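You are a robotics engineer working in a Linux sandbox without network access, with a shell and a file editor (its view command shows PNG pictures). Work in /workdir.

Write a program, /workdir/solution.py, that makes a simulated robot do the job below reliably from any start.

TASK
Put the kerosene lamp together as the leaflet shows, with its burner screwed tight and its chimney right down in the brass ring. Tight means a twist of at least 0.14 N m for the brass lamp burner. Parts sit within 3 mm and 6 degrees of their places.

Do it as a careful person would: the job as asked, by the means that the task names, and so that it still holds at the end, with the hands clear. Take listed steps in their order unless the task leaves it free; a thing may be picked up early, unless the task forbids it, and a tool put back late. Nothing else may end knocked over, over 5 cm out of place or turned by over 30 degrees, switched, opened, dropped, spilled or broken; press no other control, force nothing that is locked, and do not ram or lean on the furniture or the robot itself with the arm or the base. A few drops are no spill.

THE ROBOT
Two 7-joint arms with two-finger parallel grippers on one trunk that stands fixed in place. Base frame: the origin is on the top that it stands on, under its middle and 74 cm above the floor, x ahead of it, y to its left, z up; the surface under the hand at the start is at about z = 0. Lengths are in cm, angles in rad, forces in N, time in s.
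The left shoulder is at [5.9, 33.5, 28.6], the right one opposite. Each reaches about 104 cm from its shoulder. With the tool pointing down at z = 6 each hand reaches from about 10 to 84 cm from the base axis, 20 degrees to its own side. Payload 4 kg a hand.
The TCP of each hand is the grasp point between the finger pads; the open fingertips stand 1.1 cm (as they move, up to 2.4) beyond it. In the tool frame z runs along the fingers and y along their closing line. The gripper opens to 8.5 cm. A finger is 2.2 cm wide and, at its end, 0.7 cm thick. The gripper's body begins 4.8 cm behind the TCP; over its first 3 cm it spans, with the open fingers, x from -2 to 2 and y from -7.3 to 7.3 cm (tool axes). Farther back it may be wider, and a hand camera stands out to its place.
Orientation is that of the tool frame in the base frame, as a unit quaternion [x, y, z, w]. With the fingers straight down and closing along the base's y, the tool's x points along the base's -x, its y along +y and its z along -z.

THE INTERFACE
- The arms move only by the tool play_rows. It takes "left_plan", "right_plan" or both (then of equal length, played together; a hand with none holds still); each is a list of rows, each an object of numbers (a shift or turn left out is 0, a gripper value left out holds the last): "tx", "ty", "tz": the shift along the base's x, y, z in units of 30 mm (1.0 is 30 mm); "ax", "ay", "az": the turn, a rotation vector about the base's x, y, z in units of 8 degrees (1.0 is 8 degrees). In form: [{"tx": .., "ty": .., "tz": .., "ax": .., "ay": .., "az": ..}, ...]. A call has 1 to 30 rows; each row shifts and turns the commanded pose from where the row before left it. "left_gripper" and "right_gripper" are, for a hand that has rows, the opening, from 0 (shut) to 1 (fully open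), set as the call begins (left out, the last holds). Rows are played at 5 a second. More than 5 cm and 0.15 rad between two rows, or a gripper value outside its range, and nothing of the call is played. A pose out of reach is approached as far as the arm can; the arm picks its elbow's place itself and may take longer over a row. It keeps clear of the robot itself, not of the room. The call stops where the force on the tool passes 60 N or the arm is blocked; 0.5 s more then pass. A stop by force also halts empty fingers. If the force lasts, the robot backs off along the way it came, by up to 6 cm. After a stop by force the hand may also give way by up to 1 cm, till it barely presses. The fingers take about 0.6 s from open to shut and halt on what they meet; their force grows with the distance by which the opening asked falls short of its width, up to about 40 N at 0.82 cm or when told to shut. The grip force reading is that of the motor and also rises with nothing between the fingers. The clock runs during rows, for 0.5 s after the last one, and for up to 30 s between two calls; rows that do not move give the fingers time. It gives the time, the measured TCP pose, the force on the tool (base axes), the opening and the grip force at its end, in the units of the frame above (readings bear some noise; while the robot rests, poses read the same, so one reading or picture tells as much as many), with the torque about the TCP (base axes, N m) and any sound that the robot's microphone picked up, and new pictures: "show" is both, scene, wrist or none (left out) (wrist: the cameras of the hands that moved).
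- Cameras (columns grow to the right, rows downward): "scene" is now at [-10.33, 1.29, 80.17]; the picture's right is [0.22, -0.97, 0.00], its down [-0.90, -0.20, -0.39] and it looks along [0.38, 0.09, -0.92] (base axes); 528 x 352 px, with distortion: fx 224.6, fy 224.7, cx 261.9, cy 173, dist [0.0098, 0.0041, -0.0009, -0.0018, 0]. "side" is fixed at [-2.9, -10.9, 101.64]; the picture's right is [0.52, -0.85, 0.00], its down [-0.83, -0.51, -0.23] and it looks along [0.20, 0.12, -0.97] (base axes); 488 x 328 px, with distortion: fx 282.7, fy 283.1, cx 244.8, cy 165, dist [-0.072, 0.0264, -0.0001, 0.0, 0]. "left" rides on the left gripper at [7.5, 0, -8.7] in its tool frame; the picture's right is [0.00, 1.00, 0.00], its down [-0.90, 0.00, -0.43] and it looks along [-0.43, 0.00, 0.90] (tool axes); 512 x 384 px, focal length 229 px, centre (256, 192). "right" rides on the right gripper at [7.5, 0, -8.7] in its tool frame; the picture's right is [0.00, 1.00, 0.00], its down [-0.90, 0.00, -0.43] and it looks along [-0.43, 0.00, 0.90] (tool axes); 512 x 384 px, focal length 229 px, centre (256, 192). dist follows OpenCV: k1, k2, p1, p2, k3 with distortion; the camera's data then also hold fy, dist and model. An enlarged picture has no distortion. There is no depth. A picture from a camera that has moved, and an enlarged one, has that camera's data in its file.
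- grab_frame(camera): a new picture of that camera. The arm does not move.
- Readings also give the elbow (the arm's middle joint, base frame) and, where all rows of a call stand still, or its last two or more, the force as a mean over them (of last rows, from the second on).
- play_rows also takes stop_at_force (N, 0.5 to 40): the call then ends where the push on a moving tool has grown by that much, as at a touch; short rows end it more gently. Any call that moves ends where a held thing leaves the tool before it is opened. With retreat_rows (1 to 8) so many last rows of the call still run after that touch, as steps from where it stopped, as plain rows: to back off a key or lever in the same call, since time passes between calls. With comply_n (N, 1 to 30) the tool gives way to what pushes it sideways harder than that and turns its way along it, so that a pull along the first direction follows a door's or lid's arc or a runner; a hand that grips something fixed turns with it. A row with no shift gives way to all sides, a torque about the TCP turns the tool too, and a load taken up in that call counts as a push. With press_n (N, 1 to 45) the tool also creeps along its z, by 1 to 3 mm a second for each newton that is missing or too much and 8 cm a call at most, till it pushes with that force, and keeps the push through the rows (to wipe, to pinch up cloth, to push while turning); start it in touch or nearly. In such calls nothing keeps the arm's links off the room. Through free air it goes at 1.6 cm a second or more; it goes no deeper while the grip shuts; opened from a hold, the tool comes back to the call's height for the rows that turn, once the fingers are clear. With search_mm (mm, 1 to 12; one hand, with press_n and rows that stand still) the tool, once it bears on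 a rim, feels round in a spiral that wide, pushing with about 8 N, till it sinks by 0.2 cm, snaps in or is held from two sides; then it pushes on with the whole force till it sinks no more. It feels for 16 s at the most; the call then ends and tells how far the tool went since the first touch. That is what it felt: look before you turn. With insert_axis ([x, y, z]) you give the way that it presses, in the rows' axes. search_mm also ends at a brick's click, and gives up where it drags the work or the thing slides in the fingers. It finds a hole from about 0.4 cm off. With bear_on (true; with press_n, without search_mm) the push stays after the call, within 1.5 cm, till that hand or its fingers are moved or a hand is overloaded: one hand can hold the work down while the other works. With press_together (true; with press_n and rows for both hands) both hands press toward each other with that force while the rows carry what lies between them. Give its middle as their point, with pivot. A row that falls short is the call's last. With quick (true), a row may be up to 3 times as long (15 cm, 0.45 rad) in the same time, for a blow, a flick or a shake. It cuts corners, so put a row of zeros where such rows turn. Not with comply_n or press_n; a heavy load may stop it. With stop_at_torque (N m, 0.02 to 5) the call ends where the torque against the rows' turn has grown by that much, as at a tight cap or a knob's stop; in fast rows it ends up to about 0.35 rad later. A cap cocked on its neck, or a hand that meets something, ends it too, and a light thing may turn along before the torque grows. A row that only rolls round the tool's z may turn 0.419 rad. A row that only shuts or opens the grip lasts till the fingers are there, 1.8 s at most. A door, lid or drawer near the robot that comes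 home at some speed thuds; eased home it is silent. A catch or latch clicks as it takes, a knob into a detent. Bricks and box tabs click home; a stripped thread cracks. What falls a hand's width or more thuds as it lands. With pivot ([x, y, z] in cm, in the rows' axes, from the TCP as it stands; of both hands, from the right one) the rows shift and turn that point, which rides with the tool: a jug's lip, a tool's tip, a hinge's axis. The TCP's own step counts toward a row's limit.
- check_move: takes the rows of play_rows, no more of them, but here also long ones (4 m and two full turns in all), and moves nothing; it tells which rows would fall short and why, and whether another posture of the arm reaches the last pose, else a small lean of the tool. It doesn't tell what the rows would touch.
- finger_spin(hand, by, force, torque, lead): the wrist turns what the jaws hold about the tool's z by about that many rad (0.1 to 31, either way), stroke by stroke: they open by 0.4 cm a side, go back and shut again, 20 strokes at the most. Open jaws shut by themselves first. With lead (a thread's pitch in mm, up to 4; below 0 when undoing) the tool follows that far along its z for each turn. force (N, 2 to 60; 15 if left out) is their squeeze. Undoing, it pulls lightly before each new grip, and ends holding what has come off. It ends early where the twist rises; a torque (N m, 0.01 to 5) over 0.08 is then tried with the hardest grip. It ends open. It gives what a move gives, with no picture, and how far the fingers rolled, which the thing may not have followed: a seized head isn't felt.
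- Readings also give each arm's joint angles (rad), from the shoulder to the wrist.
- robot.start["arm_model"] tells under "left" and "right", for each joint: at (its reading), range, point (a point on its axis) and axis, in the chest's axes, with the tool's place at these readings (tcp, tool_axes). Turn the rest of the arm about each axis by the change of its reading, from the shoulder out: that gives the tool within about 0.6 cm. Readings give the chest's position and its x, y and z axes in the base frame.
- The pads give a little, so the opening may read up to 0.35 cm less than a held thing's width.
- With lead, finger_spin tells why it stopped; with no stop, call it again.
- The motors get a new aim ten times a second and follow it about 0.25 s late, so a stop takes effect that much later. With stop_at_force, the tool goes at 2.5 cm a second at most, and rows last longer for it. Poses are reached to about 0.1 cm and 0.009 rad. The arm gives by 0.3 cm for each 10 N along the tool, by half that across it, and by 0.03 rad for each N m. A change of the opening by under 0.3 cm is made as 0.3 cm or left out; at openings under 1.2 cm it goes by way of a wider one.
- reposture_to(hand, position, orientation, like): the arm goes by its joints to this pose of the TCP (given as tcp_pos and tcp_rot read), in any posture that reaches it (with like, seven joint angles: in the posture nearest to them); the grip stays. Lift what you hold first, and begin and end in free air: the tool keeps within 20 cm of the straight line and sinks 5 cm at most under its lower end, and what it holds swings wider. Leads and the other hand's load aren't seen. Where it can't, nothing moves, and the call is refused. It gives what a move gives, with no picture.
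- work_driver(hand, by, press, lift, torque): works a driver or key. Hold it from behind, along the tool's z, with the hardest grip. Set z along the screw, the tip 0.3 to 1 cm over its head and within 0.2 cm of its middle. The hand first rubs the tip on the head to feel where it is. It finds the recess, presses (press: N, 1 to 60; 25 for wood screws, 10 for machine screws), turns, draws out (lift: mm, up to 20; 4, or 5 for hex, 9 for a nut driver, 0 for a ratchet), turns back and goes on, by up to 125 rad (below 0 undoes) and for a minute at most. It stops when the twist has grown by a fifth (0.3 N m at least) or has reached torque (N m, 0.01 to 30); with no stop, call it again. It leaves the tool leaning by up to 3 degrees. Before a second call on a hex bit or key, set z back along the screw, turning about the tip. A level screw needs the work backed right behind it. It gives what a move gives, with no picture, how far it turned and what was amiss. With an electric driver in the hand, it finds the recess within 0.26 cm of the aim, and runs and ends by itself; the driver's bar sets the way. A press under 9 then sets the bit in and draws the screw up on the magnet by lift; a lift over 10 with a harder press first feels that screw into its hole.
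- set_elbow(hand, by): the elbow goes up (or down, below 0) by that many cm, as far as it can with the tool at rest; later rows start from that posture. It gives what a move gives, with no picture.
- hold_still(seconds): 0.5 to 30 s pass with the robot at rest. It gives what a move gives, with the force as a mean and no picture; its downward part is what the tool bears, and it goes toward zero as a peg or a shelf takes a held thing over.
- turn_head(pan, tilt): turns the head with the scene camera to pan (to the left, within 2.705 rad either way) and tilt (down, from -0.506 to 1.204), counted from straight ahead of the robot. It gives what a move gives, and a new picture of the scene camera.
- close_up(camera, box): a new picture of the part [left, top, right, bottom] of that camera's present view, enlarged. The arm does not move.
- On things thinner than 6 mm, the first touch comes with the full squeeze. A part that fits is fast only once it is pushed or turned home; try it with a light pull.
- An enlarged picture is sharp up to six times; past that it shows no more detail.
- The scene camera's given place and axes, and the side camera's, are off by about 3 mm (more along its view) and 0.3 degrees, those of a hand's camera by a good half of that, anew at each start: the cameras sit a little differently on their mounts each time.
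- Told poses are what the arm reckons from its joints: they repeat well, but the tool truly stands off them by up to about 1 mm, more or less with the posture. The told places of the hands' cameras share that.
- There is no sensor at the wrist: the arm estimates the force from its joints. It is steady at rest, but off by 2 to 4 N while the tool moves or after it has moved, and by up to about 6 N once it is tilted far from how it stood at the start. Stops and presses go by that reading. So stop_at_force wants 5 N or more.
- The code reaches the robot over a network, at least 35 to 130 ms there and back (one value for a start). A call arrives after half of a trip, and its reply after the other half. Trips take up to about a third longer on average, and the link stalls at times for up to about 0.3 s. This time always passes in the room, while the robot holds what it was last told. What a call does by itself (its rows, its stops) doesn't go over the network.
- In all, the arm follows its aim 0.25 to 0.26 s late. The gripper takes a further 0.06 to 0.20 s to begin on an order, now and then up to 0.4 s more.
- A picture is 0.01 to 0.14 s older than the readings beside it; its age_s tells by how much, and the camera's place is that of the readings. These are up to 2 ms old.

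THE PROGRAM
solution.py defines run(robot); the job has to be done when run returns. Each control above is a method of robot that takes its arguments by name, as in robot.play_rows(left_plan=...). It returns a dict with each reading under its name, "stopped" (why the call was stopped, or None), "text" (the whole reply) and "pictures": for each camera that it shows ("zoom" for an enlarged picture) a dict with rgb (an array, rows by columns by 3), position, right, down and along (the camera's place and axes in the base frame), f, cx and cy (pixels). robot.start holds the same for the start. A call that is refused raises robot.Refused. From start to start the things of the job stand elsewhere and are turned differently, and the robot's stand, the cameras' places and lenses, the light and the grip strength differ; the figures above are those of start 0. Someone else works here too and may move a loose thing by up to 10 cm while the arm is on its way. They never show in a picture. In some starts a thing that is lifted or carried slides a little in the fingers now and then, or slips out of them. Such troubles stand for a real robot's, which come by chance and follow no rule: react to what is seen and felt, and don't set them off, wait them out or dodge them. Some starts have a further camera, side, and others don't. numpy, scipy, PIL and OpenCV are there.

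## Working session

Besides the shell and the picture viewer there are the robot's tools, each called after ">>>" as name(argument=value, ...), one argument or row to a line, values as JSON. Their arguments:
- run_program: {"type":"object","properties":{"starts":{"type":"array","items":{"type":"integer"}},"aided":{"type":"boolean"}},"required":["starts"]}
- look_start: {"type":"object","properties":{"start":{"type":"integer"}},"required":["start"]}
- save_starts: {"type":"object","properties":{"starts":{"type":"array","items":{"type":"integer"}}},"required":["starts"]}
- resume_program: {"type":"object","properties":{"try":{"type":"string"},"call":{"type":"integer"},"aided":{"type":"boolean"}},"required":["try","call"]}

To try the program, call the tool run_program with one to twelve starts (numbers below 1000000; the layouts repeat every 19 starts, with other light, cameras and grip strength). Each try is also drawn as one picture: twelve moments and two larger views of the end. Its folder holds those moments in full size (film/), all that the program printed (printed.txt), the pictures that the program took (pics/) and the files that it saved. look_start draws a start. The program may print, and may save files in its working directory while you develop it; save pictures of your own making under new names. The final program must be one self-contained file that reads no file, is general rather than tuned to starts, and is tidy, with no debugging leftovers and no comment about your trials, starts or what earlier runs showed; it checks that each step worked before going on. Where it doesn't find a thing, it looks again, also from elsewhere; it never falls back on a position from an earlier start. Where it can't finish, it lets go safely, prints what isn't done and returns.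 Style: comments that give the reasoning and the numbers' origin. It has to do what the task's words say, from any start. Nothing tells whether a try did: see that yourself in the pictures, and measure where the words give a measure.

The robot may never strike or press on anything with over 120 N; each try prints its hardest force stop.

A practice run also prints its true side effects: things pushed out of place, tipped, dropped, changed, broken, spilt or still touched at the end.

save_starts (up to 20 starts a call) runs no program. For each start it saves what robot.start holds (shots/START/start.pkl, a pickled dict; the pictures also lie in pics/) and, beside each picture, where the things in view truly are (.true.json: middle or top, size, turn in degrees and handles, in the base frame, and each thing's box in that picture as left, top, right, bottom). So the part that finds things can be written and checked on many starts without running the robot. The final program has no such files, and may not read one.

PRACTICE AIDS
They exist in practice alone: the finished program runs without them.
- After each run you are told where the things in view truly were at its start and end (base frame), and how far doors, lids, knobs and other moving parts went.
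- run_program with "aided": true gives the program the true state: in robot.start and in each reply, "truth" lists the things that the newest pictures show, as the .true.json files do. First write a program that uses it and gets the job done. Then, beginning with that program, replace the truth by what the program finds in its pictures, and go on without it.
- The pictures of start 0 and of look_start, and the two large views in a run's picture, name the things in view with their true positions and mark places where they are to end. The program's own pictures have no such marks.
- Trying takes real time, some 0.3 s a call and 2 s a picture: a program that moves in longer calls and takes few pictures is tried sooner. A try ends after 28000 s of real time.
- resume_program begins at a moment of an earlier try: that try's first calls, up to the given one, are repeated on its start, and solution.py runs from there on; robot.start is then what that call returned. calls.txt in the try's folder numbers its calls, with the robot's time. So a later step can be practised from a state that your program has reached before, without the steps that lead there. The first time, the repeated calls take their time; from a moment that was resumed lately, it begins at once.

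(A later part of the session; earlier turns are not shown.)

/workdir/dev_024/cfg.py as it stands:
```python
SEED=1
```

```bash
cd /workdir && cat dev/p3a_fit.py
```

```text
# ---------------------------------------------------------------- fitting shapes to pictures

@dataclass
class Camera:
    """A pinhole camera; the rows of axes are the picture's right, down and along."""
    origin: np.ndarray
    axes: np.ndarray
    f: float
    centre: np.ndarray
    size: np.ndarray

    @staticmethod
    def of(picture, shrink=1.0):
        return Camera(np.array(picture["position"], float),
                      np.array([picture["right"], picture["down"], picture["along"]], float), picture["f"] * shrink,
                      np.array([picture["cx"], picture["cy"]]) * shrink - 0.5,
                      np.round(np.array(picture["rgb"].shape[1::-1]) * shrink).astype(int))

    def project(self, points):
        local = (points - self.origin) @ self.axes.T
        return self.centre + self.f * local[..., :2] / np.maximum(local[..., 2:], 0.1)

    def rays(self, pixels):
        flat = (pixels - self.centre) / self.f
        return np.concatenate([flat, np.ones_like(flat[..., :1])], -1) @ self.axes

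    def at_height(self, pixels, height):
        rays = self.rays(pixels)
        return self.origin + rays * (height - self.origin[2]) / np.minimum(rays[..., 2:], -0.01)

    def put(self, pose, height, pixel):
        """The pose, shifted level until the point at this height on its axis shows at the pixel."""
        point = pose.at(height)
        return Pose(pose.foot + self.at_height(pixel, point[2]) - point, pose.axis)

    def scale(self, point):
        """Pixels to a cm at this point."""
        return self.f / max((point - self.origin) @ self.axes[2], 1.0)

    def shows(self, pixels):
        return ((pixels >= 2) & (pixels < self.size - 3)).all(-1)


class View(Camera):
    """An enlarged picture, which has no distortion, with its edges."""

    def __init__(self, picture, shrink=1.0):
        super().__init__(**vars(Camera.of(picture, shrink)))
        self.picture = picture
        self.rgb = cv2.resize(picture["rgb"].astype(np.float32), None, fx=shrink, fy=shrink,
                              interpolation=cv2.INTER_AREA)
        # Square roots even out the grain, and give an edge in the shade nearly its full worth.
        smooth = cv2.GaussianBlur(np.sqrt(self.rgb + 4), (0, 0), max(1.2 * shrink, 0.8))
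        dx, dy = (cv2.Sobel(smooth, -1, *order, scale=1 / 8) for order in ((1, 0), (0, 1)))
        xx, xy, yy = (dx * dx).sum(2), (dx * dy).sum(2), (dy * dy).sum(2)
        self.tensor = np.dstack([xx, xy, yy])
        # For each of 8 directions, how surely an edge runs through each pixel, from 0 to 1.
        # An edge counts as it stands out from the grain and from the clutter round it.
        whole = np.sqrt(xx + yy) + 1e-6
        worth = np.minimum(whole / (cv2.GaussianBlur(whole, (0, 0), 2.5) + 2 * np.median(whole) + 0.02), 1)
        self.edges = [worth * ((xx * np.cos(a) ** 2 + xy * np.sin(2 * a) + yy * np.sin(a) ** 2) / whole ** 2) ** 3
                      for a in np.arange(8, dtype=np.float32) * np.pi / 8]

    def coarse(self, point):
        """The same picture at 10 pixels to a cm, where a rough guess at a pose still fits."""
        return View(self.picture, min(10 / self.scale(point), 1.0))

    def whiteness(self, point):
        """The weakest colour at a point, over the picture's median: 2 for white, under 1 for brass."""
        around = cv2.getRectSubPix(self.rgb, (9, 9), self.project(point).tolist())
        return around.mean((0, 1)).min() / np.median(self.rgb)

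    def trace(self, points, tangents):
        """The pixels of points on edges, and the unit normals of those edges in the picture."""
        pixels = self.project(points)
        along = unit(self.project(points + 0.01 * tangents) - pixels)
        return pixels, along[:, ::-1] * [1, -1]

    def nearest_edges(self, pixels, normals, reach):
        """How far along each normal the best edge lies, in pixels, and how sure it is, from 0 to 1."""
        steps = np.arange(-np.ceil(reach) - 1, np.ceil(reach) + 2)
        lines = (pixels[:, None] + steps[:, None] * normals[:, None]).astype(np.float32)
        xx, xy, yy = np.moveaxis(cv2.remap(self.tensor, lines, None, cv2.INTER_LINEAR), -1, 0)
        x, y = normals[:, :1], normals[:, 1:]
        across, whole = np.sqrt(np.maximum(xx * x * x + 2 * xy * x * y + yy * y * y, 0)), np.sqrt(xx + yy) + 1e-6
        before, at, after = across[:, :-2], across[:, 1:-1], across[:, 2:]
        # The grain has gradients of about 0.05; an edge has to be a peak, and run the right way.
        sure = at ** 2 / (at ** 2 + 0.12 ** 2) * (at / whole[:, 1:-1]) ** 6 * ((at >= before) & (at > after))
        pick = np.arange(len(pixels)), (sure * np.exp(-(steps[1:-1] / reach) ** 2)).argmax(1)
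        between = 0.5 * (before - after)[pick] / np.minimum((before - 2 * at + after)[pick], -1e-6)
        return steps[1:-1][pick[1]] + np.clip(between, -0.5, 0.5), sure[pick] * self.shows(pixels)


class Shape:
    """A part as the circles and outlines that a camera can see of it."""
    CELL = 0.02

    def __init__(self, part, height=0.0, stack=()):
        """The part's foot is at this height; stack holds pairs of a part that may hide it, and its height."""
        corners, shown = part.profile[:, :2] + [0, height], part.profile[:, 2] > 0
        self.circles = corners[shown]
        self.walls = [corners[i:i + 2] for i in np.nonzero(shown[:-1] | shown[1:])[0]
                      if corners[i + 1, 1] > corners[i, 1] + 0.25]
        self.radius, self.middle = self.circles[:, 0].max(), self.circles[:, 1].mean()
        section = np.zeros((1300, 260), np.uint8)
        for each, z in [(part, height), *stack]:
            cv2.fillPoly(section, [np.round((each.profile[:, :2] + [0, z + 0.1]) / self.CELL).astype(np.int32)], 1)
        self.section = cv2.erode(section, np.ones((5, 5)))  # so that an edge doesn't hide itself

    def edges(self, eye, pose, spacing):
        """Points on the edges that are in sight of eye, and their tangents."""
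        height = (eye - pose.foot) @ pose.axis
        out = eye - pose.at(height) + 1e-4 * np.cross(pose.axis, [0.6, 0.8, 0.1])
        frame, away = np.array([unit(out), np.cross(pose.axis, unit(out)), pose.axis]), np.linalg.norm(out)
        rows = []  # radius, angle and height; the tangent outward, round and up
        for r, z in self.circles:
            count = int(2 * np.pi * r / spacing) + 4
            rows += [(r, (i + 0.5) * 2 * np.pi / count, z, 0, 1, 0) for i in range(count)]
        for (r, z), high in self.walls:
            dr, dz = high - (r, z)
            cosine = (r + dr / dz * (height - z)) / away  # where the line of sight grazes the wall
            if abs(cosine) < 0.98:
                count = int(np.hypot(dr, dz) * away / np.hypot(away, height - z) / spacing) + 1
                rows += [(r + s * dr, side * np.arccos(cosine), z + s * dz, dr, 0, dz)
                         for s in np.arange(0.5, count) / count for side in (-1, 1)]
        r, angle, z, dr, around, dz = np.array(rows).T
        cos, sin = np.cos(angle), np.sin(angle)
        points, tangents = np.c_[r * cos, r * sin, z], np.c_[dr * cos - around * sin, dr * sin + around * cos, dz]
        path = points[:, None] + unit([away, 0, height] - points)[:, None] * np.linspace(0.22, 2.8, 56)[:, None] ** 2
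        cells = np.stack([path[..., 2] + 0.1, np.hypot(path[..., 0], path[..., 1])], -1) / self.CELL
        row, column = np.moveaxis(np.clip(cells.astype(int), 0, np.subtract(self.section.shape, 1)), -1, 0)
        seen = ~self.section[row, column].any(1)
        seen[seen.argmax()] = True  # never none at all
        return pose.foot + points[seen] @ frame, unit(tangents[seen]) @ frame


def slide(view, shape, guess, reach):
    """Slide the shape's edges over the picture, by up to reach cm; the best pose at the same height."""
    scale = view.scale(guess.at(shape.middle))
    points, tangents = shape.edges(view.origin, guess, 4 / scale)
    pixels, normals = view.trace(points, tangents)
    span = int(reach * scale) + 1
    votes = np.zeros((2 * span + 1, 2 * span + 1), np.float32)
    directions = np.round(np.arctan2(normals[:, 1], normals[:, 0]) * 8 / np.pi).astype(int) % 8
    for (u, v), direction in zip((np.round(pixels).astype(int) - span).tolist(), directions):
        window = view.edges[direction][max(v, 0):max(v + 2 * span + 1, 0), max(u, 0):max(u + 2 * span + 1, 0)]
        votes[max(-v, 0):, max(-u, 0):][:window.shape[0], :window.shape[1]] += window
    _, best, _, shift = cv2.minMaxLoc(votes)
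    middle = points.mean(0)
    moved = view.at_height(view.project(middle) + shift - span, middle[2]) - middle
    return Pose(guess.foot + moved, guess.axis, best / len(points))


def refine(view, shape, pose, rise, tilt):
    """Draw the shape onto the picture's edges; rise and tilt say how far it may be off in those."""
    scale = view.scale(pose.at(shape.middle))
    slack, off = np.array([9, 9, rise, tilt, tilt, tilt]), np.zeros(6)
    for reach in (0.14, 0.11, 0.08, 0.06, 0.05, 0.04, 0.04, 0.04):
        reach = max(reach * scale, 2.0)
        points, tangents = shape.edges(view.origin, pose, 5 / scale)
        pixels, normals = view.trace(points, tangents)
        miss, sure = view.nearest_edges(pixels, normals, reach)
        middle = points.mean(0)
        # How each edge moves along its normal with a shift, and with a turn about the middle.
        sway = np.stack([((view.project(points + 0.01 * e) - pixels) * normals).sum(1) * 100 for e in np.eye(3)], 1)
        sway = np.c_[sway, np.cross(points - middle, sway)]
        step = np.zeros(6)
        for _ in range(4):
            # Neighbouring points err together, so all of them count as about 30 of 0.01 cm each.
            weight = sure / (1 + ((miss - sway @ step) / (0.4 * reach)) ** 2) ** 2
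            weight *= 30 / len(points) / (0.01 * scale + 0.3) ** 2
            step = np.linalg.solve((sway.T * weight) @ sway + np.diag(slack ** -2.0),
                                   (sway.T * weight) @ miss - off / slack ** 2)
        turning = Rotation.from_rotvec(step[3:]).as_matrix()
        pose, off = Pose(middle + turning @ (pose.foot - middle) + step[:3], turning @ pose.axis), off + step
    pose.score = (sure / (1 + ((miss - sway @ step) / (0.6 * reach)) ** 4)).mean()
    return pose


def best_first(poses):
    return sorted(poses, key=lambda pose: -pose.score)


def fit(view, shape, guess, reach, rise, tilt):
    """The best pose within reach cm of the guess, across the line of sight."""
    sight = guess.at(shape.middle) - view.origin
    # A thin rim has two edges, and a shape of slightly the wrong size settles on the wrong one.
    # So start from several depths, each 0.07 cm larger in radius than the next.
    step = sight * 0.07 / shape.radius
    count = int(1.5 * rise / np.linalg.norm(step) + 0.5)
    starts = [slide(view, shape, Pose(guess.foot + step * i, guess.axis), reach) for i in range(-count, count + 1)]
    return best_first(refine(view, shape, start, rise, tilt) for start in best_first(starts)[:3])[0]


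def identify(view, shape, guesses, reach, rise):
    """Of several ways that a shape may lie, the one that fits best."""
    coarse = view.coarse(guesses[0].at(shape.middle))
    rough = best_first(slide(coarse, shape, guess, reach) for guess in guesses)[:8]
    rough = best_first(refine(coarse, shape, pose, rise, 0.15) for pose in rough)[:5]
    return best_first(fit(view, shape, pose, 0.3, rise, 0.1) for pose in rough)[0]


def search(view, shape, heights, mask):
    """Likely poses of a shape that stands at one of the heights, going by the edges within a mask."""
    view, found = copy(view), []
    view.edges = [edges * mask for edges in view.edges]
    # The shape looks much the same over 8 degrees of view, so slide it within cells of that size.
    columns, rows = (np.linspace(0, n, int(n / (0.14 * view.f)) + 2).astype(int) for n in view.size)
    for left, right in zip(columns, columns[1:]):
        for top, bottom in zip(rows, rows[1:]):
            pixel = np.array([left + right, top + bottom]) / 2
            guesses = [view.put(Pose(UP * height, UP), shape.middle, pixel) for height in heights]
            scale = view.scale(guesses[0].at(shape.middle))
            # Under 5 pixels to a cm is too coarse, and under 1 cm2 of mask too little.
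            if scale > 5 and mask[top:bottom, left:right].sum() > scale ** 2:
                found += [slide(view, shape, guess, 0.077 * view.f / scale) for guess in guesses]
    return found


# ---------------------------------------------------------------- parts that lie any way

# Mean hues, as log(red / green) and log(green / blue); cameras and light shift them by under 0.08.
HUES = {"table": (-0.25, -0.21), "pale": (-0.04, 0.0), "wood": (0.26, 0.34), "green": (-0.45, 0.3),
        "brass": (0.25, 0.8)}


def centroid(mask):
    moments = cv2.moments(mask.astype(np.uint8), True)
    return np.array([moments["m10"], moments["m01"]]) / max(moments["m00"], 1)


@dataclass
class Patch:
    """Pixels of one colour; free are all those at which something known isn't in the way."""
    mask: np.ndarray
    free: np.ndarray

    def overlap(self, mask):
        return np.count_nonzero(self.mask & mask) / np.count_nonzero(self.mask | mask & self.free)


def patches(view, part, free):
    """The patches, among the free pixels, that have a part's colours and about its size."""
    smooth = cv2.GaussianBlur(view.rgb, (0, 0), 0.8) + 8
    hue, grey = -np.diff(np.log(smooth), axis=2), smooth.mean(2)
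    names = np.array(list(HUES))[np.linalg.norm(hue[..., None, :] - list(HUES.values()), axis=-1).argmin(-1)]
    # Deep shadows and the fingers have no colour either, but they are dark.
    coloured = np.isin(names, part.hues) & ((names != "pale") | (grey > 0.6 * np.median(grey)))
    coloured = ndimage.binary_closing(ndimage.binary_opening(coloured, np.ones((3, 3))), iterations=2)
    labels, count = ndimage.label(ndimage.binary_fill_holes(coloured & free))
    for mask in (labels == label for label in range(1, count + 1)):
        area = mask.sum() / view.scale(view.at_height(centroid(mask), 1.5)) ** 2
        # If the colour goes on beyond much of its rim, it is only the fringe of something known.
        if (0.5 < area / part.radius / max(part.height, 2 * part.radius) < 3
                and coloured[ndimage.binary_dilation(mask) & ~mask].mean() < 0.4):
            yield Patch(mask, free)


def silhouette(view, part, pose):
    r, z, _ = part.profile.T
    circle = np.c_[np.cos(YAWS), np.sin(YAWS), 0 * YAWS] @ righting(pose.axis)
    pixels = view.project(pose.at(z[:, None, None]) + r[:, None, None] * circle)
    mask = np.zeros(view.size[::-1], np.uint8)
    for band in np.round(8 * np.concatenate([pixels[:-1], pixels[1:]], axis=1)).astype(np.int32):
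        cv2.fillConvexPoly(mask, cv2.convexHull(band), 1, shift=3)
    return mask.view(bool)


def merit(view, part, patch, pose):
    """The pose, scored by both its edges and how it covers the patch."""
    score = (pose.score + patch.overlap(silhouette(view, part, pose))) / 2
    if pose.bottom(part) < 1.5:  # one picture hardly tells a tilt toward the camera, but few are likely
        score -= 0.08 * min(np.abs(pose.tilt() - part.tilts).min() / 0.25, 1.0)
    # Standing, steel and glass show the table's own hue, and only their edges tell.
    return replace(pose, score=max(score, pose.score * (pose.tilt() < 0.14)))


def lay(view, part, patch, floors):
    """The eight likeliest ways for a part that shows as this patch to rest at one of these heights."""
    shape, middle, poses, chosen = Shape(part), centroid(patch.mask), [], []
    for i in range(600):  # a sunflower's spiral spreads the directions evenly, 8 degrees apart
        axis = (turn(UP, 2.39996 * i) @ turn([0, 1, 0], np.arccos(1 - (i + 0.5) / 300)))[:, 2]
        for floor in floors:
            pose = view.put(Pose(UP * (floor - Pose(0 * UP, axis).bottom(part)), axis), part.height / 2, middle)
            pose = view.put(pose, part.height / 2, 2 * middle - centroid(silhouette(view, part, pose)))
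            poses.append(merit(view, part, patch, pose))
    for pose in best_first(merit(view, part, patch, slide(view, shape, pose, 0.4)) for pose in best_first(poses)[:200]):
        if len(chosen) < 8 and all(pose.axis @ old.axis < 0.97 or abs(pose.foot - old.foot)[2] > 2 for old in chosen):
            chosen.append(pose)
    return chosen
```

```bash
cd /workdir && cat dev/p3b_eyes.py; cat dev/hooks.py; cat dev/e9.py dev/cfg.py
```

```text
# ---------------------------------------------------------------- looking

SURE = 0.42                  # a part that is there bears out 0.5 to 0.9 of its edges, clutter under 0.4
FOUND = 0.47                 # among many places, another part's round edges may bear out 0.45
CERTAIN = 0.55               # good enough to look no further
# Large and distinct parts are sought first, so that small shapes aren't fitted to their details.
SOUGHT = (BASE, RING, CHIMNEY, DOME, BURNER, WICK)
IN_FRONT = np.mgrid[10:34:2, -24:25:2, 0:1].reshape(3, -1).T  # places that are mostly bare table


def table_mask(view, bare=None):
    """The pixels that have the hue which the table has in most of the mask bare, or in front."""
    hue = np.log(cv2.GaussianBlur(view.rgb, (0, 0), 0.8) + 8)
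    hue -= hue.mean(2, keepdims=True)
    table = np.median(hue[tuple(view.project(IN_FRONT).astype(int).T[::-1]) if bare is None else bare], axis=0)
    return np.linalg.norm(hue - table, axis=2) < 0.4 * np.linalg.norm(table)


def things(view, free):
    """A mask of the free pixels at and round whatever isn't bare table."""
    if not free.any():
        return free
    # The steel dome mirrors the table's hue, but is lighter or darker than what is round it.
    grey = view.rgb.mean(2).astype(np.uint8)
    mask = ~table_mask(view, free) | (np.abs(np.log((grey + 8.0) / (cv2.medianBlur(grey, 51) + 8.0))) > 0.2)
    # The joints between the table's planks are too thin to stay.
    return cv2.dilate(cv2.morphologyEx(np.uint8(mask & free), cv2.MORPH_OPEN, np.ones((3, 3))), np.ones((9, 9)))


def table_outline(view):
    mask = cv2.morphologyEx(table_mask(view).astype(np.uint8), cv2.MORPH_OPEN, np.ones((5, 5)))
    _, labels, stats, _ = cv2.connectedComponentsWithStats(mask)
    areas = stats[:, cv2.CC_STAT_AREA] * (np.arange(len(stats)) > 0)
    if areas.max() < 0.05 * mask.size:
        raise Trouble("the table can't be made out")
    # The arms may cut the table into several patches.
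    pixels = np.argwhere((areas > 0.03 * areas.max())[labels])[:, ::-1]
    return cv2.convexHull(view.at_height(pixels, 0.0)[:, :2].astype(np.float32))


def leaflet_pose(view):
    """The pose at which the board's border has table just outside it and none inside, or None."""
    mask = cv2.GaussianBlur(table_mask(view).astype(np.float32), (0, 0), 1.0)

    def border(inset):
        """Points along the lower edge, and up both sides as far as table lies behind them."""
        across = np.r_[np.linspace(-19, 19, 16), np.repeat([-1, 1], 6) * (LEAFLET[0] - inset)]
        up = np.r_[[inset] * 16, np.tile(np.linspace(2, 13, 6), 2)]
        return np.c_[up * np.sin(LEAFLET_LEAN), across, up * np.cos(LEAFLET_LEAN)]

    def best(poses, inset):
        points = np.r_[border(-inset), border(inset)] @ np.swapaxes(turn(UP, poses[:, 2]), 1, 2)
        u, v = np.moveaxis(view.project(points + poses[:, None] * [1, 1, 0]), -1, 0)
        around, within = np.split(ndimage.map_coordinates(mask, [v, u], order=1), 2, axis=1)
        scores = (around * (1 - within)).mean(1)
        return poses[scores.argmax()], scores.max()

    pose, _ = best(np.mgrid[12:76:2.0, -60:61:2.0, -1.4:1.41:0.1].reshape(3, -1).T, 2.0)
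    pose, score = best(pose + np.mgrid[-3:3.1:0.4, -3:3.1:0.4, -0.14:0.15:0.02].reshape(3, -1).T, 0.7)
    return pose if score > 0.4 else None


class Eyes:
    """Finds and measures things, and keeps the world up to date."""

    def __init__(self, body, world):
        self.body, self.world = body, world
        self.mounts = {}         # each hand's camera, in its tool frame
        for hand in HANDS:
            camera, (tcp, axes) = Camera.of(body.robot.start["pictures"][hand]), body.pose(hand)
            self.mounts[hand] = replace(camera, origin=(camera.origin - tcp) @ axes, axes=camera.axes @ axes)
        # A camera sits up to 0.4 cm off its told place. What it sees of things at known heights
        # shows by how much; this is kept in the tool frame, with the number of such looks.
        self.error = {hand: np.zeros(3) for hand in HANDS}
        self.looks = dict.fromkeys(HANDS, 0)
        # Tilted fully down, the head sees the whole table.
        self.head = Camera.of(body.call("turn_head", pan=0.0, tilt=1.2)["pictures"]["scene"])
        self.touched = set()     # parts that may lie any way
        self.finder = {}         # the camera that found each of them last

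    def camera(self, name):
        if name == "scene":
            return self.head
        mount, (tcp, axes) = self.mounts[name], self.body.pose(name)
        return replace(mount, origin=tcp + axes @ mount.origin, axes=mount.axes @ axes.T)

    def picture(self, name, corner, size):
        box = np.round([*corner, *(corner + size)]).astype(int).tolist()
        picture = self.body.call("close_up", camera=name, box=box)["pictures"]["zoom"]
        error = self.body.pose(name)[1] @ self.error[name] if name in HANDS else np.zeros(3)
        return View({**picture, "position": picture["position"] - error})

    def zoom(self, name, point, half):
        """A picture that shows half cm round the point, enlarged up to six times."""
        camera = self.camera(name)
        size = camera.size * np.clip(2 * half * camera.scale(point) / camera.size[1], 1 / 6, 1)
        return self.picture(name, np.clip(camera.project(point) - size / 2, 0, camera.size - size), size)

    def tiles(self, name):
        """Overlapping pictures of the table within reach, at about 8 pixels to a cm."""
        camera = self.camera(name)
        ground = np.mgrid[-10:71:5, -80:81:5, 0:1].reshape(3, -1).T
        pixels = camera.project(ground[[self.world.over_table(place) > 0 for place in ground]])
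        pixels, size = pixels[camera.shows(pixels)], camera.size / np.ceil(8 * camera.origin[2] / camera.f - 0.2)
        if not len(pixels):
            return []
        low = np.clip(pixels.min(0) - 10, 0, camera.size - size)
        high = np.clip(pixels.max(0) + 10 - size, low, camera.size - size)
        columns, rows = (np.linspace(a, b, int(np.ceil((b - a) / (0.85 * n))) + 1) for a, b, n in zip(low, high, size))
        return [self.picture(name, np.array([u, v]), size) for u in columns for v in rows]

    def room(self):
        """Find the table's edges and the leaflet."""
        view = self.picture("scene", np.zeros(2), self.head.size)
        self.world.table, leaflet = table_outline(view), leaflet_pose(view)
        if leaflet is not None:
            self.world.leaflet = leaflet

    def shape(self, part, over=()):
        """The lamp is known by its widest brass part; over are further parts that may hide that."""
        if part is not BASE:
            return Shape(part)
        widest = max(self.world.fitted.items(), key=lambda fitted: fitted[0].radius, default=(BASE, 0.0))
        return Shape(*widest, [*self.world.stack(), *over])

    def examine(self, name, part, guess):
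        """Fit a part to an enlarged picture of the place where it is thought to be."""
        shape, touched = self.shape(part), part in self.touched
        middle = guess.at(shape.middle if part is BASE else 0.6 * part.height)
        margin = 1.5 if part is BASE else 0.3 * part.height + 1.3 + 1.5 * touched
        view = self.zoom(name, middle, shape.radius + margin)
        # A wick stands loosely in its hole; the others stand true.
        seen = fit(view, shape, guess, 1.4, 0.3, 0.05 if part is WICK or touched else 0.005)
        if touched:
            return self.fallen(view, part, middle, seen)
        return seen if part is WICK else Pose(seen.at(shape.middle) - UP * shape.middle, UP, seen.score)

    def fallen(self, view, part, middle, expected):
        """The pose of a part that lies any way near this middle; expected is a first fit of it."""
        shape, coarse, holder = Shape(part), view.coarse(middle), self.world.holder
        patch = min(patches(coarse, part, self.free(coarse, part, BELLY)), default=None,
                    key=lambda patch: np.linalg.norm(centroid(patch.mask) - coarse.project(middle)))
        pixel = coarse.project(middle) if patch is None else centroid(patch.mask)
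        on_holder = holder is not None and to_holder(coarse.at_height(pixel, 4.0) * [1, 1, 0], holder) < 0.5
        standing = [coarse.put(Pose(UP * z, UP), 0.6 * part.height, pixel) for z in {0.0, part.rest * on_holder}]
        poses = [expected] + [fit(view, shape, guess, 2.0, 0.2, 0.05) for guess in standing]
        if patch is not None:
            guesses = lay(coarse, part, patch, [0.0, HOLDER[2] - 0.2] if on_holder else [0.0])
            if BASE in self.world.pose:  # it may also hang askew on the lamp
                askew = [merit(coarse, part, patch, Pose(self.world.pose[BASE].at(part.seat + 1), axis))
                         for axis in leaning(0.15, 0.35, 0.55)]
                guesses += [slide(coarse, shape, pose, 1.2) for pose in best_first(askew)[:4] if pose.score > 0.25]
            poses += [refine(view, shape, refine(coarse, shape, guess, 0.2, 0.15), 0.2, 0.1) for guess in guesses]
            poses = [merit(coarse, part, patch, pose) for pose in poses]

        def belief(pose):
            """Nothing sinks into the table or the holder, and little lands on its head."""
            sunk = max(-pose.bottom(part), 0) + (on_holder and to_holder(pose.at(part.height / 2), holder) < -0.5)
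            return pose.score + 0.02 * (pose is poses[0]) - 0.1 * sunk - 0.04 * (pose.tilt() > 2.8)
        return max(poses, key=belief)

    def record(self, part, pose):
        """Note a loose part's pose; a wick that is still in the holder places that too."""
        world = self.world
        if part not in self.touched:
            pose.foot[2] = part.rest
        elif abs(pose.bottom(part)) < 0.6:
            pose.foot[2] -= pose.bottom(part)
        world.pose[part] = pose
        world.lost.pop(part, None)
        if part is WICK and WICK not in self.touched:
            if BURNER in world.pose and BURNER not in self.touched:
                way = np.arctan2(*(pose.foot - world.pose[BURNER].foot)[1::-1])
            else:
                way = 0.0 if world.holder is None else world.holder[2]
            world.holder = np.append(pose.foot[:2] - HOLES / 2 * turn(UP, way)[:2, 0], way)

    def free(self, view, *skip):
        """A mask of the pixels that show the table, with nothing known in the way but what is in skip."""
        world, step = self.world, 8
        pixels = np.moveaxis(np.mgrid[step // 2:view.size[1] - 1:step, step // 2:view.size[0] - 1:step][::-1], 0, -1)
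        ground = view.at_height(pixels, 0.0)
        sight, away = unit(ground - view.origin), np.linalg.norm(ground - view.origin, axis=-1, keepdims=True)
        rays = ground[..., None, :] - sight[..., None, :] * np.minimum(np.arange(0, 56, 1.5), away)[..., None]
        free = world.distance(rays, (*skip, HOLDER, HANDLE, *world.lost)).min(-1) > 0.2
        free &= np.apply_along_axis(world.over_table, -1, view.at_height(pixels, 2.0)) > 0.5
        for hand in HANDS:
            centres, radii = self.body.whole_arm(hand, self.body.joints(hand))
            # The fingertips' grey corners stick out of their spheres; the links are slimmer than theirs.
            radii = np.minimum(radii + 0.45, 4.5)
            ahead = sight @ (centres - view.origin).T
            free &= ((ahead < radii) | (((centres - view.origin) ** 2).sum(1) - ahead ** 2 > radii ** 2)).all(-1)
        return cv2.resize(free.astype(np.uint8), view.size.tolist()) > 0

    def candidates(self, views, part):
        """The likeliest places of a part in these pictures, as standing poses, no two at one place."""
        world, shape, touched, found, chosen = self.world, self.shape(part), part in self.touched, [], []
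        for view in views:
            found += search(view, shape, {part.rest, part.rest * (not touched)}, things(view, self.free(view, part)))
            # It may lie right against the lamp's belly, which is green and so can't be taken for it.
            for patch in patches(view, part, self.free(view, part, BELLY)) if touched else ():
                place = view.at_height(centroid(patch.mask), 1.5)
                away = np.linalg.norm(place - world.lost[part].foot) if part in world.lost else 0.0
                found.append(Pose(place - UP * 0.6 * part.height, UP, 0.4 + 0.3 * np.exp(-away / 20)))
        if part is WICK and BURNER in world.pose and BURNER not in self.touched:
            burner = world.pose[BURNER].foot
            found = [pose for pose in found if abs(np.linalg.norm((pose.foot - burner)[:2]) - HOLES) < 1.5]
        for pose in best_first(found):
            if all(np.linalg.norm(pose.at(shape.middle) - old.at(shape.middle)) > 2.5 for old in chosen):
                chosen.append(pose)
        return [pose for pose in chosen[:4 + 2 * touched] if pose.score > 0.3]

    def find(self, parts, cameras):
        """Seek the parts with one camera after another; returns those that are still missing."""
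        # A camera may have misjudged how a part lies, so another one goes first the next time.
        for name in sorted(cameras, key=lambda name: name in map(self.finder.get, parts)):
            views = None
            for part in (part for part in parts if part not in self.world.pose):
                camera, old = self.camera(name), self.world.lost.get(part)
                in_view = old and camera.shows(camera.project(old.at(part.height / 2)))
                seen = [self.examine(name, part, old)] if in_view else []
                if not seen or seen[0].score < CERTAIN:
                    views = self.tiles(name) if views is None else views
                    for guess in self.candidates(views, part):
                        if not any(pose.score > CERTAIN for pose in seen):
                            seen.append(self.examine(name, part, guess))
                if seen and best_first(seen)[0].score > FOUND:
                    self.record(part, best_first(seen)[0])
                    self.finder[part] = name if part in self.touched else None
        return [part for part in parts if part not in self.world.pose]

    def confirm(self, hand, part):
        """Measure a loose part, or the lamp, from close by."""
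        world, old = self.world, self.world.pose[part]
        seen = self.examine(hand, part, old)
        if seen.score < SURE:
            world.lose(part)
            if part is BURNER and WICK not in self.touched:  # the holder may have gone with it
                world.lose(WICK)
            raise Trouble(f"the {part.name} isn't where it was")
        if part not in self.touched:
            self.looks[hand] += 1
            self.error[hand] += self.body.pose(hand)[1][2] * (seen.foot[2] - part.rest) / self.looks[hand]
        self.record(part, seen)
        shift = np.linalg.norm(seen.at(part.height / 2) - old.at(part.height / 2))
        swing = np.arccos(np.clip(seen.axis @ old.axis, -1, 1))
        if shift > 2.2 or swing > 0.45:  # more than the grip that was chosen allows for
            raise Trouble(f"the {part.name} lies {shift:.1f} cm and {swing:.1f} rad off how it seemed")

    def held(self, load):
        """The pose of a part between the fingers."""
        hand, part = load.hand, load.part
        shape, guess = self.shape(part), load.pose(*self.body.pose(hand))
        view = self.zoom(hand, guess.at(0.6 * part.height), part.radius + 0.25 * part.height + 1.0)
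        seen = fit(view, shape, guess, 0.7, 0.3, 0.04)
        if seen.score < 0.62:  # it may have slid, or swung about the closing line
            band, closing = guess.at(load.grip.tips + BITE), self.body.pose(hand)[1][:, 1]
            guesses = [Pose(band + depth * unit(band - view.origin) + swing @ (guess.foot - band), swing @ guess.axis)
                       for depth in np.arange(-1.8, 1.9, 0.6) for swing in turn(closing, np.arange(-0.6, 0.61, 0.06))]
            seen = best_first([seen, identify(view, shape, guesses, 2.0, 0.4)])[0]
        return seen

    def on_lamp(self, hand, shape):
        """A shape that belongs on the lamp's axis, fitted to a picture; and that picture."""
        lamp = self.world.pose[BASE]
        view = self.zoom(hand, lamp.at(shape.middle), shape.radius + 2.5)
        return fit(view, shape, lamp, 0.6, 0.3, 0.03), view

    def lamp_under(self, hand, part, height):
        """Whether the lamp is under a part that is held at this height; the fingers hide much of it."""
        return self.on_lamp(hand, self.shape(BASE, [(part, height)]))[0].score > 0.33

    def seated(self, hand, part):
        """Whether a part sits on its seat, and the pose near there at which it is seen best."""
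        shape = Shape(part, part.seat, self.world.stack())
        lamp, (seen, view) = self.world.pose[BASE], self.on_lamp(hand, shape)

        def sits(pose):
            # A part that is caught on a rim stands 0.6 cm high or more, or leans by over 0.1 rad.
            off = pose.at(shape.middle) - lamp.at(shape.middle)
            placed = pose.score > FOUND and abs(off[2]) < 0.4 and np.hypot(*off[:2]) < 0.7 and pose.tilt() < 0.07
            # The burner's own edges may pass for the small wick, but not for its white tip.
            return placed and (part is not WICK or view.whiteness(pose.at(part.seat + part.height)) > 1.4)

        if not sits(seen) or seen.score < 0.6:
            guesses = [Pose(lamp.at(part.seat + up) - axis * part.seat, axis)
                       for up in (0, 0.7, 1.4) for axis in (UP, *leaning(0.12, 0.25)[::2])]
            seen = best_first([seen, identify(view, shape, guesses, 1.5, 0.4)])[0]
        return sits(seen), replace(seen, foot=seen.at(part.seat))


# ======== development hooks (not part of the final program)
import pickle,time,traceback
np.set_printoptions(precision=2,suppress=True,linewidth=250)
NAMES={BASE:'green lamp base',BURNER:'brass lamp burner',WICK:'lamp wick',RING:'brass chimney ring',DOME:'steel flame dome',CHIMNEY:'glass lamp chimney'}
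class DEV: T={};log=[];calls=[];job=None;clock=0;cpu=time.process_time();tag=[];twists=[]
def trace(*a):
    with open('trace.txt','a') as f: print('%3d %5.1f p%-3d'%(len(DEV.calls),DEV.clock,len(DEV.log)-1),' '*len(DEV.tag),*a,file=f)
def tmid(part):
    t=DEV.T.get(NAMES[part])
    if t is None: return None
    c=np.array(t['centre'],float)
    if part is BASE: c[:2]+=1.7*np.array([np.cos(np.radians(t['yaw'])),np.sin(np.radians(t['yaw']))])
    return c
def show(part,p):
    c=tmid(part);s='%s %.2f foot %s tilt %.1f'%(part.name,p.score,p.foot,np.degrees(np.arccos(np.clip(p.axis[2],-1,1))))
    return s if c is None else s+' ERR %s ttilt %s'%(p.at(part.height/2)-c,DEV.T[NAMES[part]]['tilt'])
_call=Body.call
def call(self,c,**a):
    cpu=time.process_time()-DEV.cpu;t=time.time();r=_call(self,c,**a);DEV.cpu=time.process_time()
    for x in r.get('truth',[]): DEV.T[x['name']]=x
    DEV.clock=r.get('clock',DEV.clock)
    DEV.calls.append((c,{k:(len(v) if 'plan' in k else v) for k,v in a.items()},dict({k:v for k,v in r.items() if k!='pictures'},wall=(t,time.time()),cpu=cpu)))
    if r.get('stopped'): trace('stopped:',r['stopped'][:90])
    if 'sound' in r: trace('sound',r['sound'])
    if c=='close_up':
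        w=self.world
        DEV.log.append(dict(cam=a['camera'],box=a['box'],pic=r['pictures']['zoom'],truth=dict(DEV.T),tag=list(DEV.tag),call=len(DEV.calls),now={k:v for k,v in self.now.items() if k not in('pictures','truth','arm_model','text')},
            fitted={p.name:z for p,z in w.fitted.items()},pose={p.name:(q.foot.copy(),q.axis.copy()) for p,q in w.pose.items()},lost={p.name:(q.foot.copy(),q.axis.copy()) for p,q in w.lost.items()},holder=w.holder,leaflet=w.leaflet,table=w.table))
    return r
Body.call=call
def wrapm(cls,name,after=None,before=None):
    f=getattr(cls,name)
    def g(self,*a,**k):
        if before: trace(name,before(self,*a,**k))
        DEV.tag.append((name,[x.name if isinstance(x,Part) else (x.foot.copy(),x.axis.copy()) if isinstance(x,Pose) else x for x in a if isinstance(x,(Part,Pose,str,float))]))
        try: r=f(self,*a,**k)
        except Trouble as e:
            if not getattr(e,'told',0): trace('TROUBLE in',name,e);e.told=1
            raise
        finally: DEV.tag.pop()
        if after: trace(name,'->',after(self,r,*a,**k))
        return r
    setattr(cls,name,g)
def tr(*parts): return [(p.name,DEV.T[NAMES[p]]['centre'],DEV.T[NAMES[p]]['tilt'],DEV.T[NAMES[p]]['yaw']) for p in parts if NAMES[p] in DEV.T]
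wrapm(Eyes,'examine',lambda s,r,n,p,g:n+' '+show(p,r)+' guess %.2f'%g.score)
wrapm(Eyes,'held',lambda s,r,l:show(l.part,r)+' off %s gap %s'%(r.foot-l.pose(*s.body.pose(l.hand)).foot,s.body.gap(l.hand)))
wrapm(Eyes,'on_lamp',lambda s,r,h,p:show(BASE,r[0]))
wrapm(Eyes,'lamp_under',lambda s,r,*a:r)
wrapm(Eyes,'seated',lambda s,r,h,p:(r[0],'%.2f'%r[1].score,None if tmid(p) is None else tmid(p)-tmid(BASE)+UP*(4.1-p.seat-p.height/2),tr(p)))
wrapm(Eyes,'find',lambda s,r,*a:[p.name for p in r],lambda s,p,c:([x.name for x in p],c)) if 0 else None
wrapm(Eyes,'tiles',lambda s,r,n:(n,len(r)))
wrapm(Eyes,'room',lambda s,r:(s.world.leaflet,DEV.T.get('leaflet',{}).get('centre'),DEV.T.get('leaflet',{}).get('yaw')))
wrapm(Eyes,'confirm')
wrapm(Planner,'picking',lambda s,r,p,t:(p.name,r[1].hand,'yaw %.2f lean %.2f'%(heading(r[0]),slant(r[0])),r[1].for_lamp,'spare' if r[1].grip is p.spare else ''))
wrapm(Job,'pick',lambda s,r,p:('gap',s.body.gap(s.busy)))
wrapm(Planner,'putting_down',lambda s,r,l,y:(r[0],'yaw %.2f lean %.2f'%(heading(r[1]),slant(r[1])),'slant %.2f'%l.slant()))
wrapm(Job,'set_on_lamp');wrapm(Job,'set_aside',lambda s,r:tr(*[p for p in s.eyes.touched if p not in s.world.fitted]),lambda s:'');wrapm(Job,'screw',None,lambda s:'');wrapm(Job,'withdraw',None,lambda s:'');wrapm(Job,'survey')
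wrapm(Job,'release',None,lambda s:('tcp',s.body.pose(s.load.hand)[0],'foot',s.load.pose(*s.body.pose(s.load.hand)).foot,'F',s.body.now[s.load.hand+'_force']))
wrapm(Job,'sight_burner',lambda s,r,*a:(r,None if tmid(BURNER) is None else r+UP*2.05-tmid(BURNER),tr(BASE,BURNER)))
def _st(s,r,h,angle,pace,press):
    if pace<.1: DEV.twists.append(round(r[1],2))
    return 'asked %.2f turned %.2f twist %.2f press %s z %.2f'%(angle,r[0],r[1],press,s.body.pose(h)[0][2])
wrapm(Job,'stroke',_st)
wrapm(Body,'park',None,lambda s,*a,**k:a)
_run=run
def run(robot):
    for x in robot.start.get('truth',[]): DEV.T[x['name']]=x
    try: _run(robot)
    except Exception: trace(traceback.format_exc());raise
    finally:
        pickle.dump((DEV.log,DEV.calls),open('log.pkl','wb'));print('twists',DEV.twists,'t',DEV.clock,'cpu %.0f'%sum(c[2]['cpu'] for c in DEV.calls))

# experiment: facets of the knurl; strokes that go on from where the last one ended
np.set_printoptions(precision=2,suppress=True,linewidth=200)
def run(robot):
    w=World({});b=Body(robot,w);h=HAND;T={}
    def tr():
        b.call('grab_frame',camera=h)
        for t in b.now.get('truth',[]): T[t['name']]=t
        return [T[n]['yaw'] for n in ('green lamp base','brass lamp burner') if n in T]
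    home=np.array(HOME);b.move(h,home,axes=tool_axes(heading(b.pose(h)[1])))
    b.roll(h,2.6)
    for i in range(SCAN):
        b.jaws(h,0);b.play(h,[STILL]);t=b.now[h+'_torque'][2];g=b.gap(h);b.jaws(h,5.0)
        print('heading %.2f gap %.2f cam torque %.2f'%(heading(b.pose(h)[1]),g,t-b.now[h+'_torque'][2]),tr());b.roll(h,-.075)
    for angle in PLAN:
        b.move(h,home,axes=tool_axes(heading(b.pose(h)[1])))
        b.jaws(h,0);g=b.gap(h);n=int(np.ceil(angle/.06))
        b.play(h,[STILL]*2+[(np.zeros(3),-UP*angle/n)]*n,press_n=15.)
        f2=np.array(b.now[h+'_force']);t2=b.now[h+'_torque'][2];z2=b.pose(h)[0][2];g2=b.gap(h)
        b.jaws(h,6.0);f3=np.array(b.now[h+'_force']);t3=b.now[h+'_torque'][2]
        print('ang %.2f'%angle,'gap',g,g2,'held',f2-f3,'twist %.2f'%(t2-t3),'slid %.2f'%(home[2]-z2),tr())
HAND='right';HOME=[24.38,12.42,10.7];SCAN=11;PLAN=[.3]*5
```

```bash
cd /workdir && ls runs | tail -20; for d in $(ls -d runs/* | tail -8); do echo == $d; cat $d/printed.txt | head -24; done
```

```text
024_start34
024_start37
025_start23
025_start24
025_start26
025_start32
026_start19
026_start22
026_start25
026_start26
026_start28
026_start30
026_start31
026_start32
026_start33
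026_start35
026_start36
026_start37
027_start19
028_start19
== runs/026_start31
upsets [('base', 'wick'), ('holder', 'wick'), ('sloppy', 'wick'), ('sloppy', 'dome')]
wick: the wick isn't where it was
wick: the base isn't where it was
The lamp is put together, and its burner is tight.
twists [0.03, 0.13, 0.27, 0.26] t 344.8 cpu 11
== runs/026_start32
upsets [('base', 'dome'), ('holder', 'wick'), ('sloppy', 'dome'), ('sloppy', 'burner')]
wick: the wick isn't where it was
dome: the base isn't where it was
The lamp is put together, and its burner is tight.
twists [0.07, 0.13, 0.25, 0.4] t 342.1 cpu 11
== runs/026_start33
upsets [('base', 'dome'), ('holder', 'wick'), ('sloppy', 'chimney'), ('sloppy', 'ring')]
wick: the wick isn't where it was
ring: the ring doesn't sit on its seat
dome: the base isn't where it was
chimney: the left hand stopped on its way: stopped in row 7 (left hand): the held thing left the tool; the commanded pose is now the measured one
chimney: the chimney doesn't sit on its seat
chimney: the chimney lies 5.9 cm and 0.9 rad off how it seemed
The lamp is put together, and its burner is tight.
twists [0.02, 0.01, 0.15, 0.33] t 589.5 cpu 26
== runs/026_start35
upsets [('base', 'chimney'), ('holder', 'burner'), ('sloppy', 'wick'), ('sloppy', 'burner')]
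burner: the burner isn't where it was
burner: the burner doesn't sit on its seat
dome: the dome isn't where it was
chimney: the base isn't where it was
The lamp is put together, and its burner is tight.
twists [0.11, 0.26, 0.26] t 431.9 cpu 14
== runs/026_start36
upsets [('base', 'burner'), ('holder', 'wick'), ('sloppy', 'burner'), ('sloppy', 'chimney')]
burner: the base isn't where it was
wick: the wick isn't where it was
The lamp is put together, and its burner is tight.
twists [0.04, 0.14, 0.15, -0.02, 0.05, 0.21, 0.36] t 395.9 cpu 10
== runs/026_start37
upsets [('base', 'chimney'), ('holder', 'wick'), ('sloppy', 'wick'), ('sloppy', 'burner')]
burner: the burner doesn't sit on its seat
burner: the burner isn't where it was
burner: the burner isn't where it was
burner: the burner isn't where it was
burner: the burner isn't where it was
burner: the burner isn't where it was
giving up on the burner
Not done: burner, wick, ring, dome, chimney
twists [] t 169.8 cpu 19
== runs/027_start19
sink 0.50 ang 0.30 (3.8, 22.8) shut [-0.7  3.7 -0.1] held [0.1 0.7 7.8] twist 0.15 slid 0.07 open z -0.08 [([23.1, 13.8, 4.1], -44.0), ([24.3, 12.6, 9.6], -143.0)]
sink 0.50 ang 0.30 (3.73, 22.6) shut [ 0.6 -0.3  1.4] held [-0.3 -2.4  8.6] twist 0.23 slid 0.52 open z -0.52 [([23.1, 13.7, 4.1], -43.0), ([24.3, 12.6, 9.6], -157.0)]
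sink 0.50 ang 0.30 (3.8, 22.8) shut [ 1.1 -2.7  0.7] held [ 0.3 -1.9  5.9] twist 0.25 slid 0.75 open z -0.93 [([23.1, 13.8, 4.1], -44.0), ([24.3, 12.6, 9.6], -158.0)]
sink 0.50 ang 0.30 (3.8, 23.0) shut [-0.1  0.3  0.7] held [-0.3 -0.8  3.7] twist 0.06 slid 0.30 open z -0.30 [([23.1, 13.8, 4.1], -44.0), ([24.3, 12.6, 9.6], -158.0)]
sink 0.50 ang 0.18 (3.8, 22.7) shut [0.  0.1 0.2] held [-0.5 -1.7  4.4] twist 0.10 slid 0.47 open z -0.47 [([23.1, 13.8, 4.1], -44.0), ([24.3, 12.6, 9.6], -158.0)]
sink 0.50 ang 0.18 (3.8, 22.9) shut [-0.6  0.1  0.4] held [0.4 0.2 2.9] twist 0.09 slid 0.49 open z -0.71 [([23.1, 13.8, 4.1], -44.0), ([24.3, 12.6, 9.6], -158.0)]
sink 0.50 ang 0.18 (3.8, 22.4) shut [ 0.3  0.8 -0.2] held [-0.1 -1.5  4.6] twist 0.08 slid 0.26 open z -0.26 [([23.1, 13.8, 4.1], -45.0), ([24.3, 12.6, 9.6], -159.0)]
sink 0.70 ang 0.18 (3.8, 23.4) shut [-1.1  0.3  0. ] held [-0.4 -1.6  5.9] twist 0.09 slid 0.69 open z -0.70 [([23.1, 13.8, 4.1], -45.0), ([24.3, 12.6, 9.6], -159.0)]
sink 0.70 ang 0.18 (3.8, 23.3) shut [1.  2.4 0.3] held [-0.4  0.3  3.6] twist 0.03 slid 0.70 open z -0.70 [([23.1, 13.8, 4.1], -45.0), ([24.3, 12.6, 9.6], -159.0)]
sink 0.70 ang 0.18 (3.8, 22.3) shut [0.5 1.4 0.6] held [-0.3 -1.5  5.1] twist 0.09 slid 0.68 open z -0.68 [([23.1, 13.8, 4.1], -45.0), ([24.3, 12.6, 9.6], -159.0)]
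sink 0.35 ang 0.18 (3.8, 22.6) shut [-0.8  1.1  0.2] held [0.1 0.3 4.1] twist 0.17 slid 0.40 open z -0.40 [([23.2, 14.0, 4.1], -51.0), ([24.3, 12.7, 9.6], -166.0)]
sink 0.35 ang 0.18 (3.73, 22.7) shut [0.3 1.8 0.5] held [-0.2  0.1  5. ] twist 0.17 slid 0.30 open z -0.31 [([23.4, 14.0, 4.1], -59.0), ([24.3, 12.6, 9.6], -176.0)]
sink 0.35 ang 0.18 (3.73, 23.2) shut [ 1.2  0.1 -0.1] held [-0.1 -0.8  5.1] twist 0.13 slid 0.34 open z -0.34 [([23.5, 14.2, 4.1], -63.0), ([24.3, 12.7, 9.6], -180.0)]
== runs/028_start19
heading -0.63 gap 3.80 cam torque 0.00 [-43.0, -158.0]
heading -0.71 gap 3.80 cam torque -0.01 [-43.0, -158.0]
heading -0.79 gap 3.75 cam torque -0.16 [-43.0, -158.0]
heading -0.86 gap 3.73 cam torque -0.04 [-43.0, -158.0]
heading -0.93 gap 3.67 cam torque 0.03 [-43.0, -158.0]
heading -1.01 gap 3.73 cam torque 0.03 [-43.0, -158.0]
heading -1.08 gap 3.75 cam torque 0.00 [-43.0, -158.0]
heading -1.15 gap 3.80 cam torque 0.01 [-43.0, -158.0]
heading -1.23 gap 3.80 cam torque 0.00 [-43.0, -158.0]
heading -1.31 gap 3.75 cam torque 0.01 [-43.0, -158.0]
heading -1.38 gap 3.73 cam torque -0.05 [-43.0, -158.0]
ang 0.30 gap 3.67 3.73 held [ 0.6 -0.2  7.9] twist 0.18 slid 0.84 [-49.0, -171.0]
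ang 0.30 gap 3.73 3.73 held [0.1 0.  8.8] twist 0.04 slid 1.26 [-49.0, -171.0]
ang 0.30 gap 3.75 3.67 held [0.4 0.8 9.6] twist 0.15 slid 1.28 [-56.0, -177.0]
ang 0.30 gap 3.67 3.75 held [ 0.7 -0.7  9.5] twist 0.25 slid 1.28 [-64.0, 175.0]
ang 0.30 gap 3.75 3.67 held [ 0.  -1.3 11.2] twist 0.06 slid 1.28 [-64.0, 174.0]
```

```bash
cd /workdir && for d in runs/02[46]_*; do echo -n "$d "; grep twists $d/printed.txt; done; cat tmp/judge.py
```

```text
runs/024_start20 twists [0.02, 0.1, 0.24, 0.24] t 433.0 cpu 18
runs/024_start21 twists [0.14, 0.21, 0.21] t 397.3 cpu 13
runs/024_start23 twists [0.02, 0.13, 0.13, -0.04, 0.01, 0.14, 0.21, 0.17, 0.19, 0.14, 0.24, 0.26, 0.26] t 481.9 cpu 14
runs/024_start24 twists [0.15, 0.26, 0.22] t 526.9 cpu 45
runs/024_start26 twists [0.01, -0.08, 0.03, 0.1, 0.25, 0.24] t 649.8 cpu 44
runs/024_start27 twists [0.13, 0.25, 0.26] t 414.3 cpu 16
runs/024_start28 twists [0.03, 0.16, 0.14, 0.02, 0.22, 0.28] t 852.3 cpu 143
runs/024_start29 twists [0.04, 0.06, 0.05, 0.01, 0.04, -0.01, 0.02, 0.23, 0.27] t 437.6 cpu 13
runs/024_start30 twists [0.11, 0.23, 0.24] t 503.6 cpu 23
runs/024_start32 twists [0.03, 0.12, 0.24, 0.28] t 437.3 cpu 26
runs/024_start34 twists [0.09, 0.24, 0.21] t 369.6 cpu 12
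runs/024_start37 twists [0.13, 0.29] t 353.8 cpu 12
runs/026_start19 twists [-0.03, 0.2, 0.22, 0.12, 0.09, 0.11, 0.02, 0.03, 0.08, 0.1, 0.03, 0.01, 0.06, 0.01, -0.02, -0.04, 0.05, -0.12, 0.01, -0.04, 0.0, -0.01, -0.1, -0.07, -0.06, -0.06, -0.07, -0.05, -0.09, -0.13, -0.07, -0.09, -0.06, -0.15, 0.17, 0.26] t 818.4 cpu 23
runs/026_start22 twists [0.06, 0.18, 0.27] t 404.6 cpu 17
runs/026_start25 twists [0.01, 0.1, 0.19, 0.25] t 366.3 cpu 12
runs/026_start26 twists [0.04, 0.19, 0.21, 0.18, 0.16, 0.21] t 515.2 cpu 21
runs/026_start28 twists [0.01, 0.13, -0.11, 0.2, 0.28] t 407.6 cpu 17
runs/026_start30 twists [0.08, 0.22, 0.2, 0.11, -0.02, 0.07, -0.02, 0.01, -0.07, -0.01, 0.01, 0.04, 0.06, 0.1, 0.24, 0.29] t 593.6 cpu 28
runs/026_start31 twists [0.03, 0.13, 0.27, 0.26] t 344.8 cpu 11
runs/026_start32 twists [0.07, 0.13, 0.25, 0.4] t 342.1 cpu 11
runs/026_start33 twists [0.02, 0.01, 0.15, 0.33] t 589.5 cpu 26
runs/026_start35 twists [0.11, 0.26, 0.26] t 431.9 cpu 14
runs/026_start36 twists [0.04, 0.14, 0.15, -0.02, 0.05, 0.21, 0.36] t 395.9 cpu 10
runs/026_start37 twists [] t 169.8 cpu 19
"""Reads the end truth that a run printed (pasted text on stdin or log.pkl) and checks the measures."""
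import sys,pickle,glob,numpy as np
Z={'brass lamp burner':9.6,'lamp wick':9.6,'brass chimney ring':10.4,'steel flame dome':11.3,'glass lamp chimney':16.7}
for d in sorted(glob.glob(f'/workdir/runs/{sys.argv[1]}_*')):
    _,calls=pickle.load(open(d+'/log.pkl','rb'));T={};F={}
    for c,a,r in calls:
        for t in r.get('truth',[]): T[t['name']]=t;F.setdefault(t['name'],t)
    b=T['green lamp base'];ax=np.array(b['centre'][:2])+1.7*np.array([np.cos(np.radians(b['yaw'])),np.sin(np.radians(b['yaw']))])
    bad=[n for n,z in Z.items() if np.linalg.norm(T[n]['centre'][:2]-ax)>.3 or abs(T[n]['centre'][2]-z)>.15 or T[n]['tilt']>6]
    print(d[-11:],'OK' if not bad else bad,'base turn',(b['yaw']-F['green lamp base']['yaw']+180)%360-180,'rel',(T['brass lamp burner']['yaw']-b['yaw']+180)%360-180)
```

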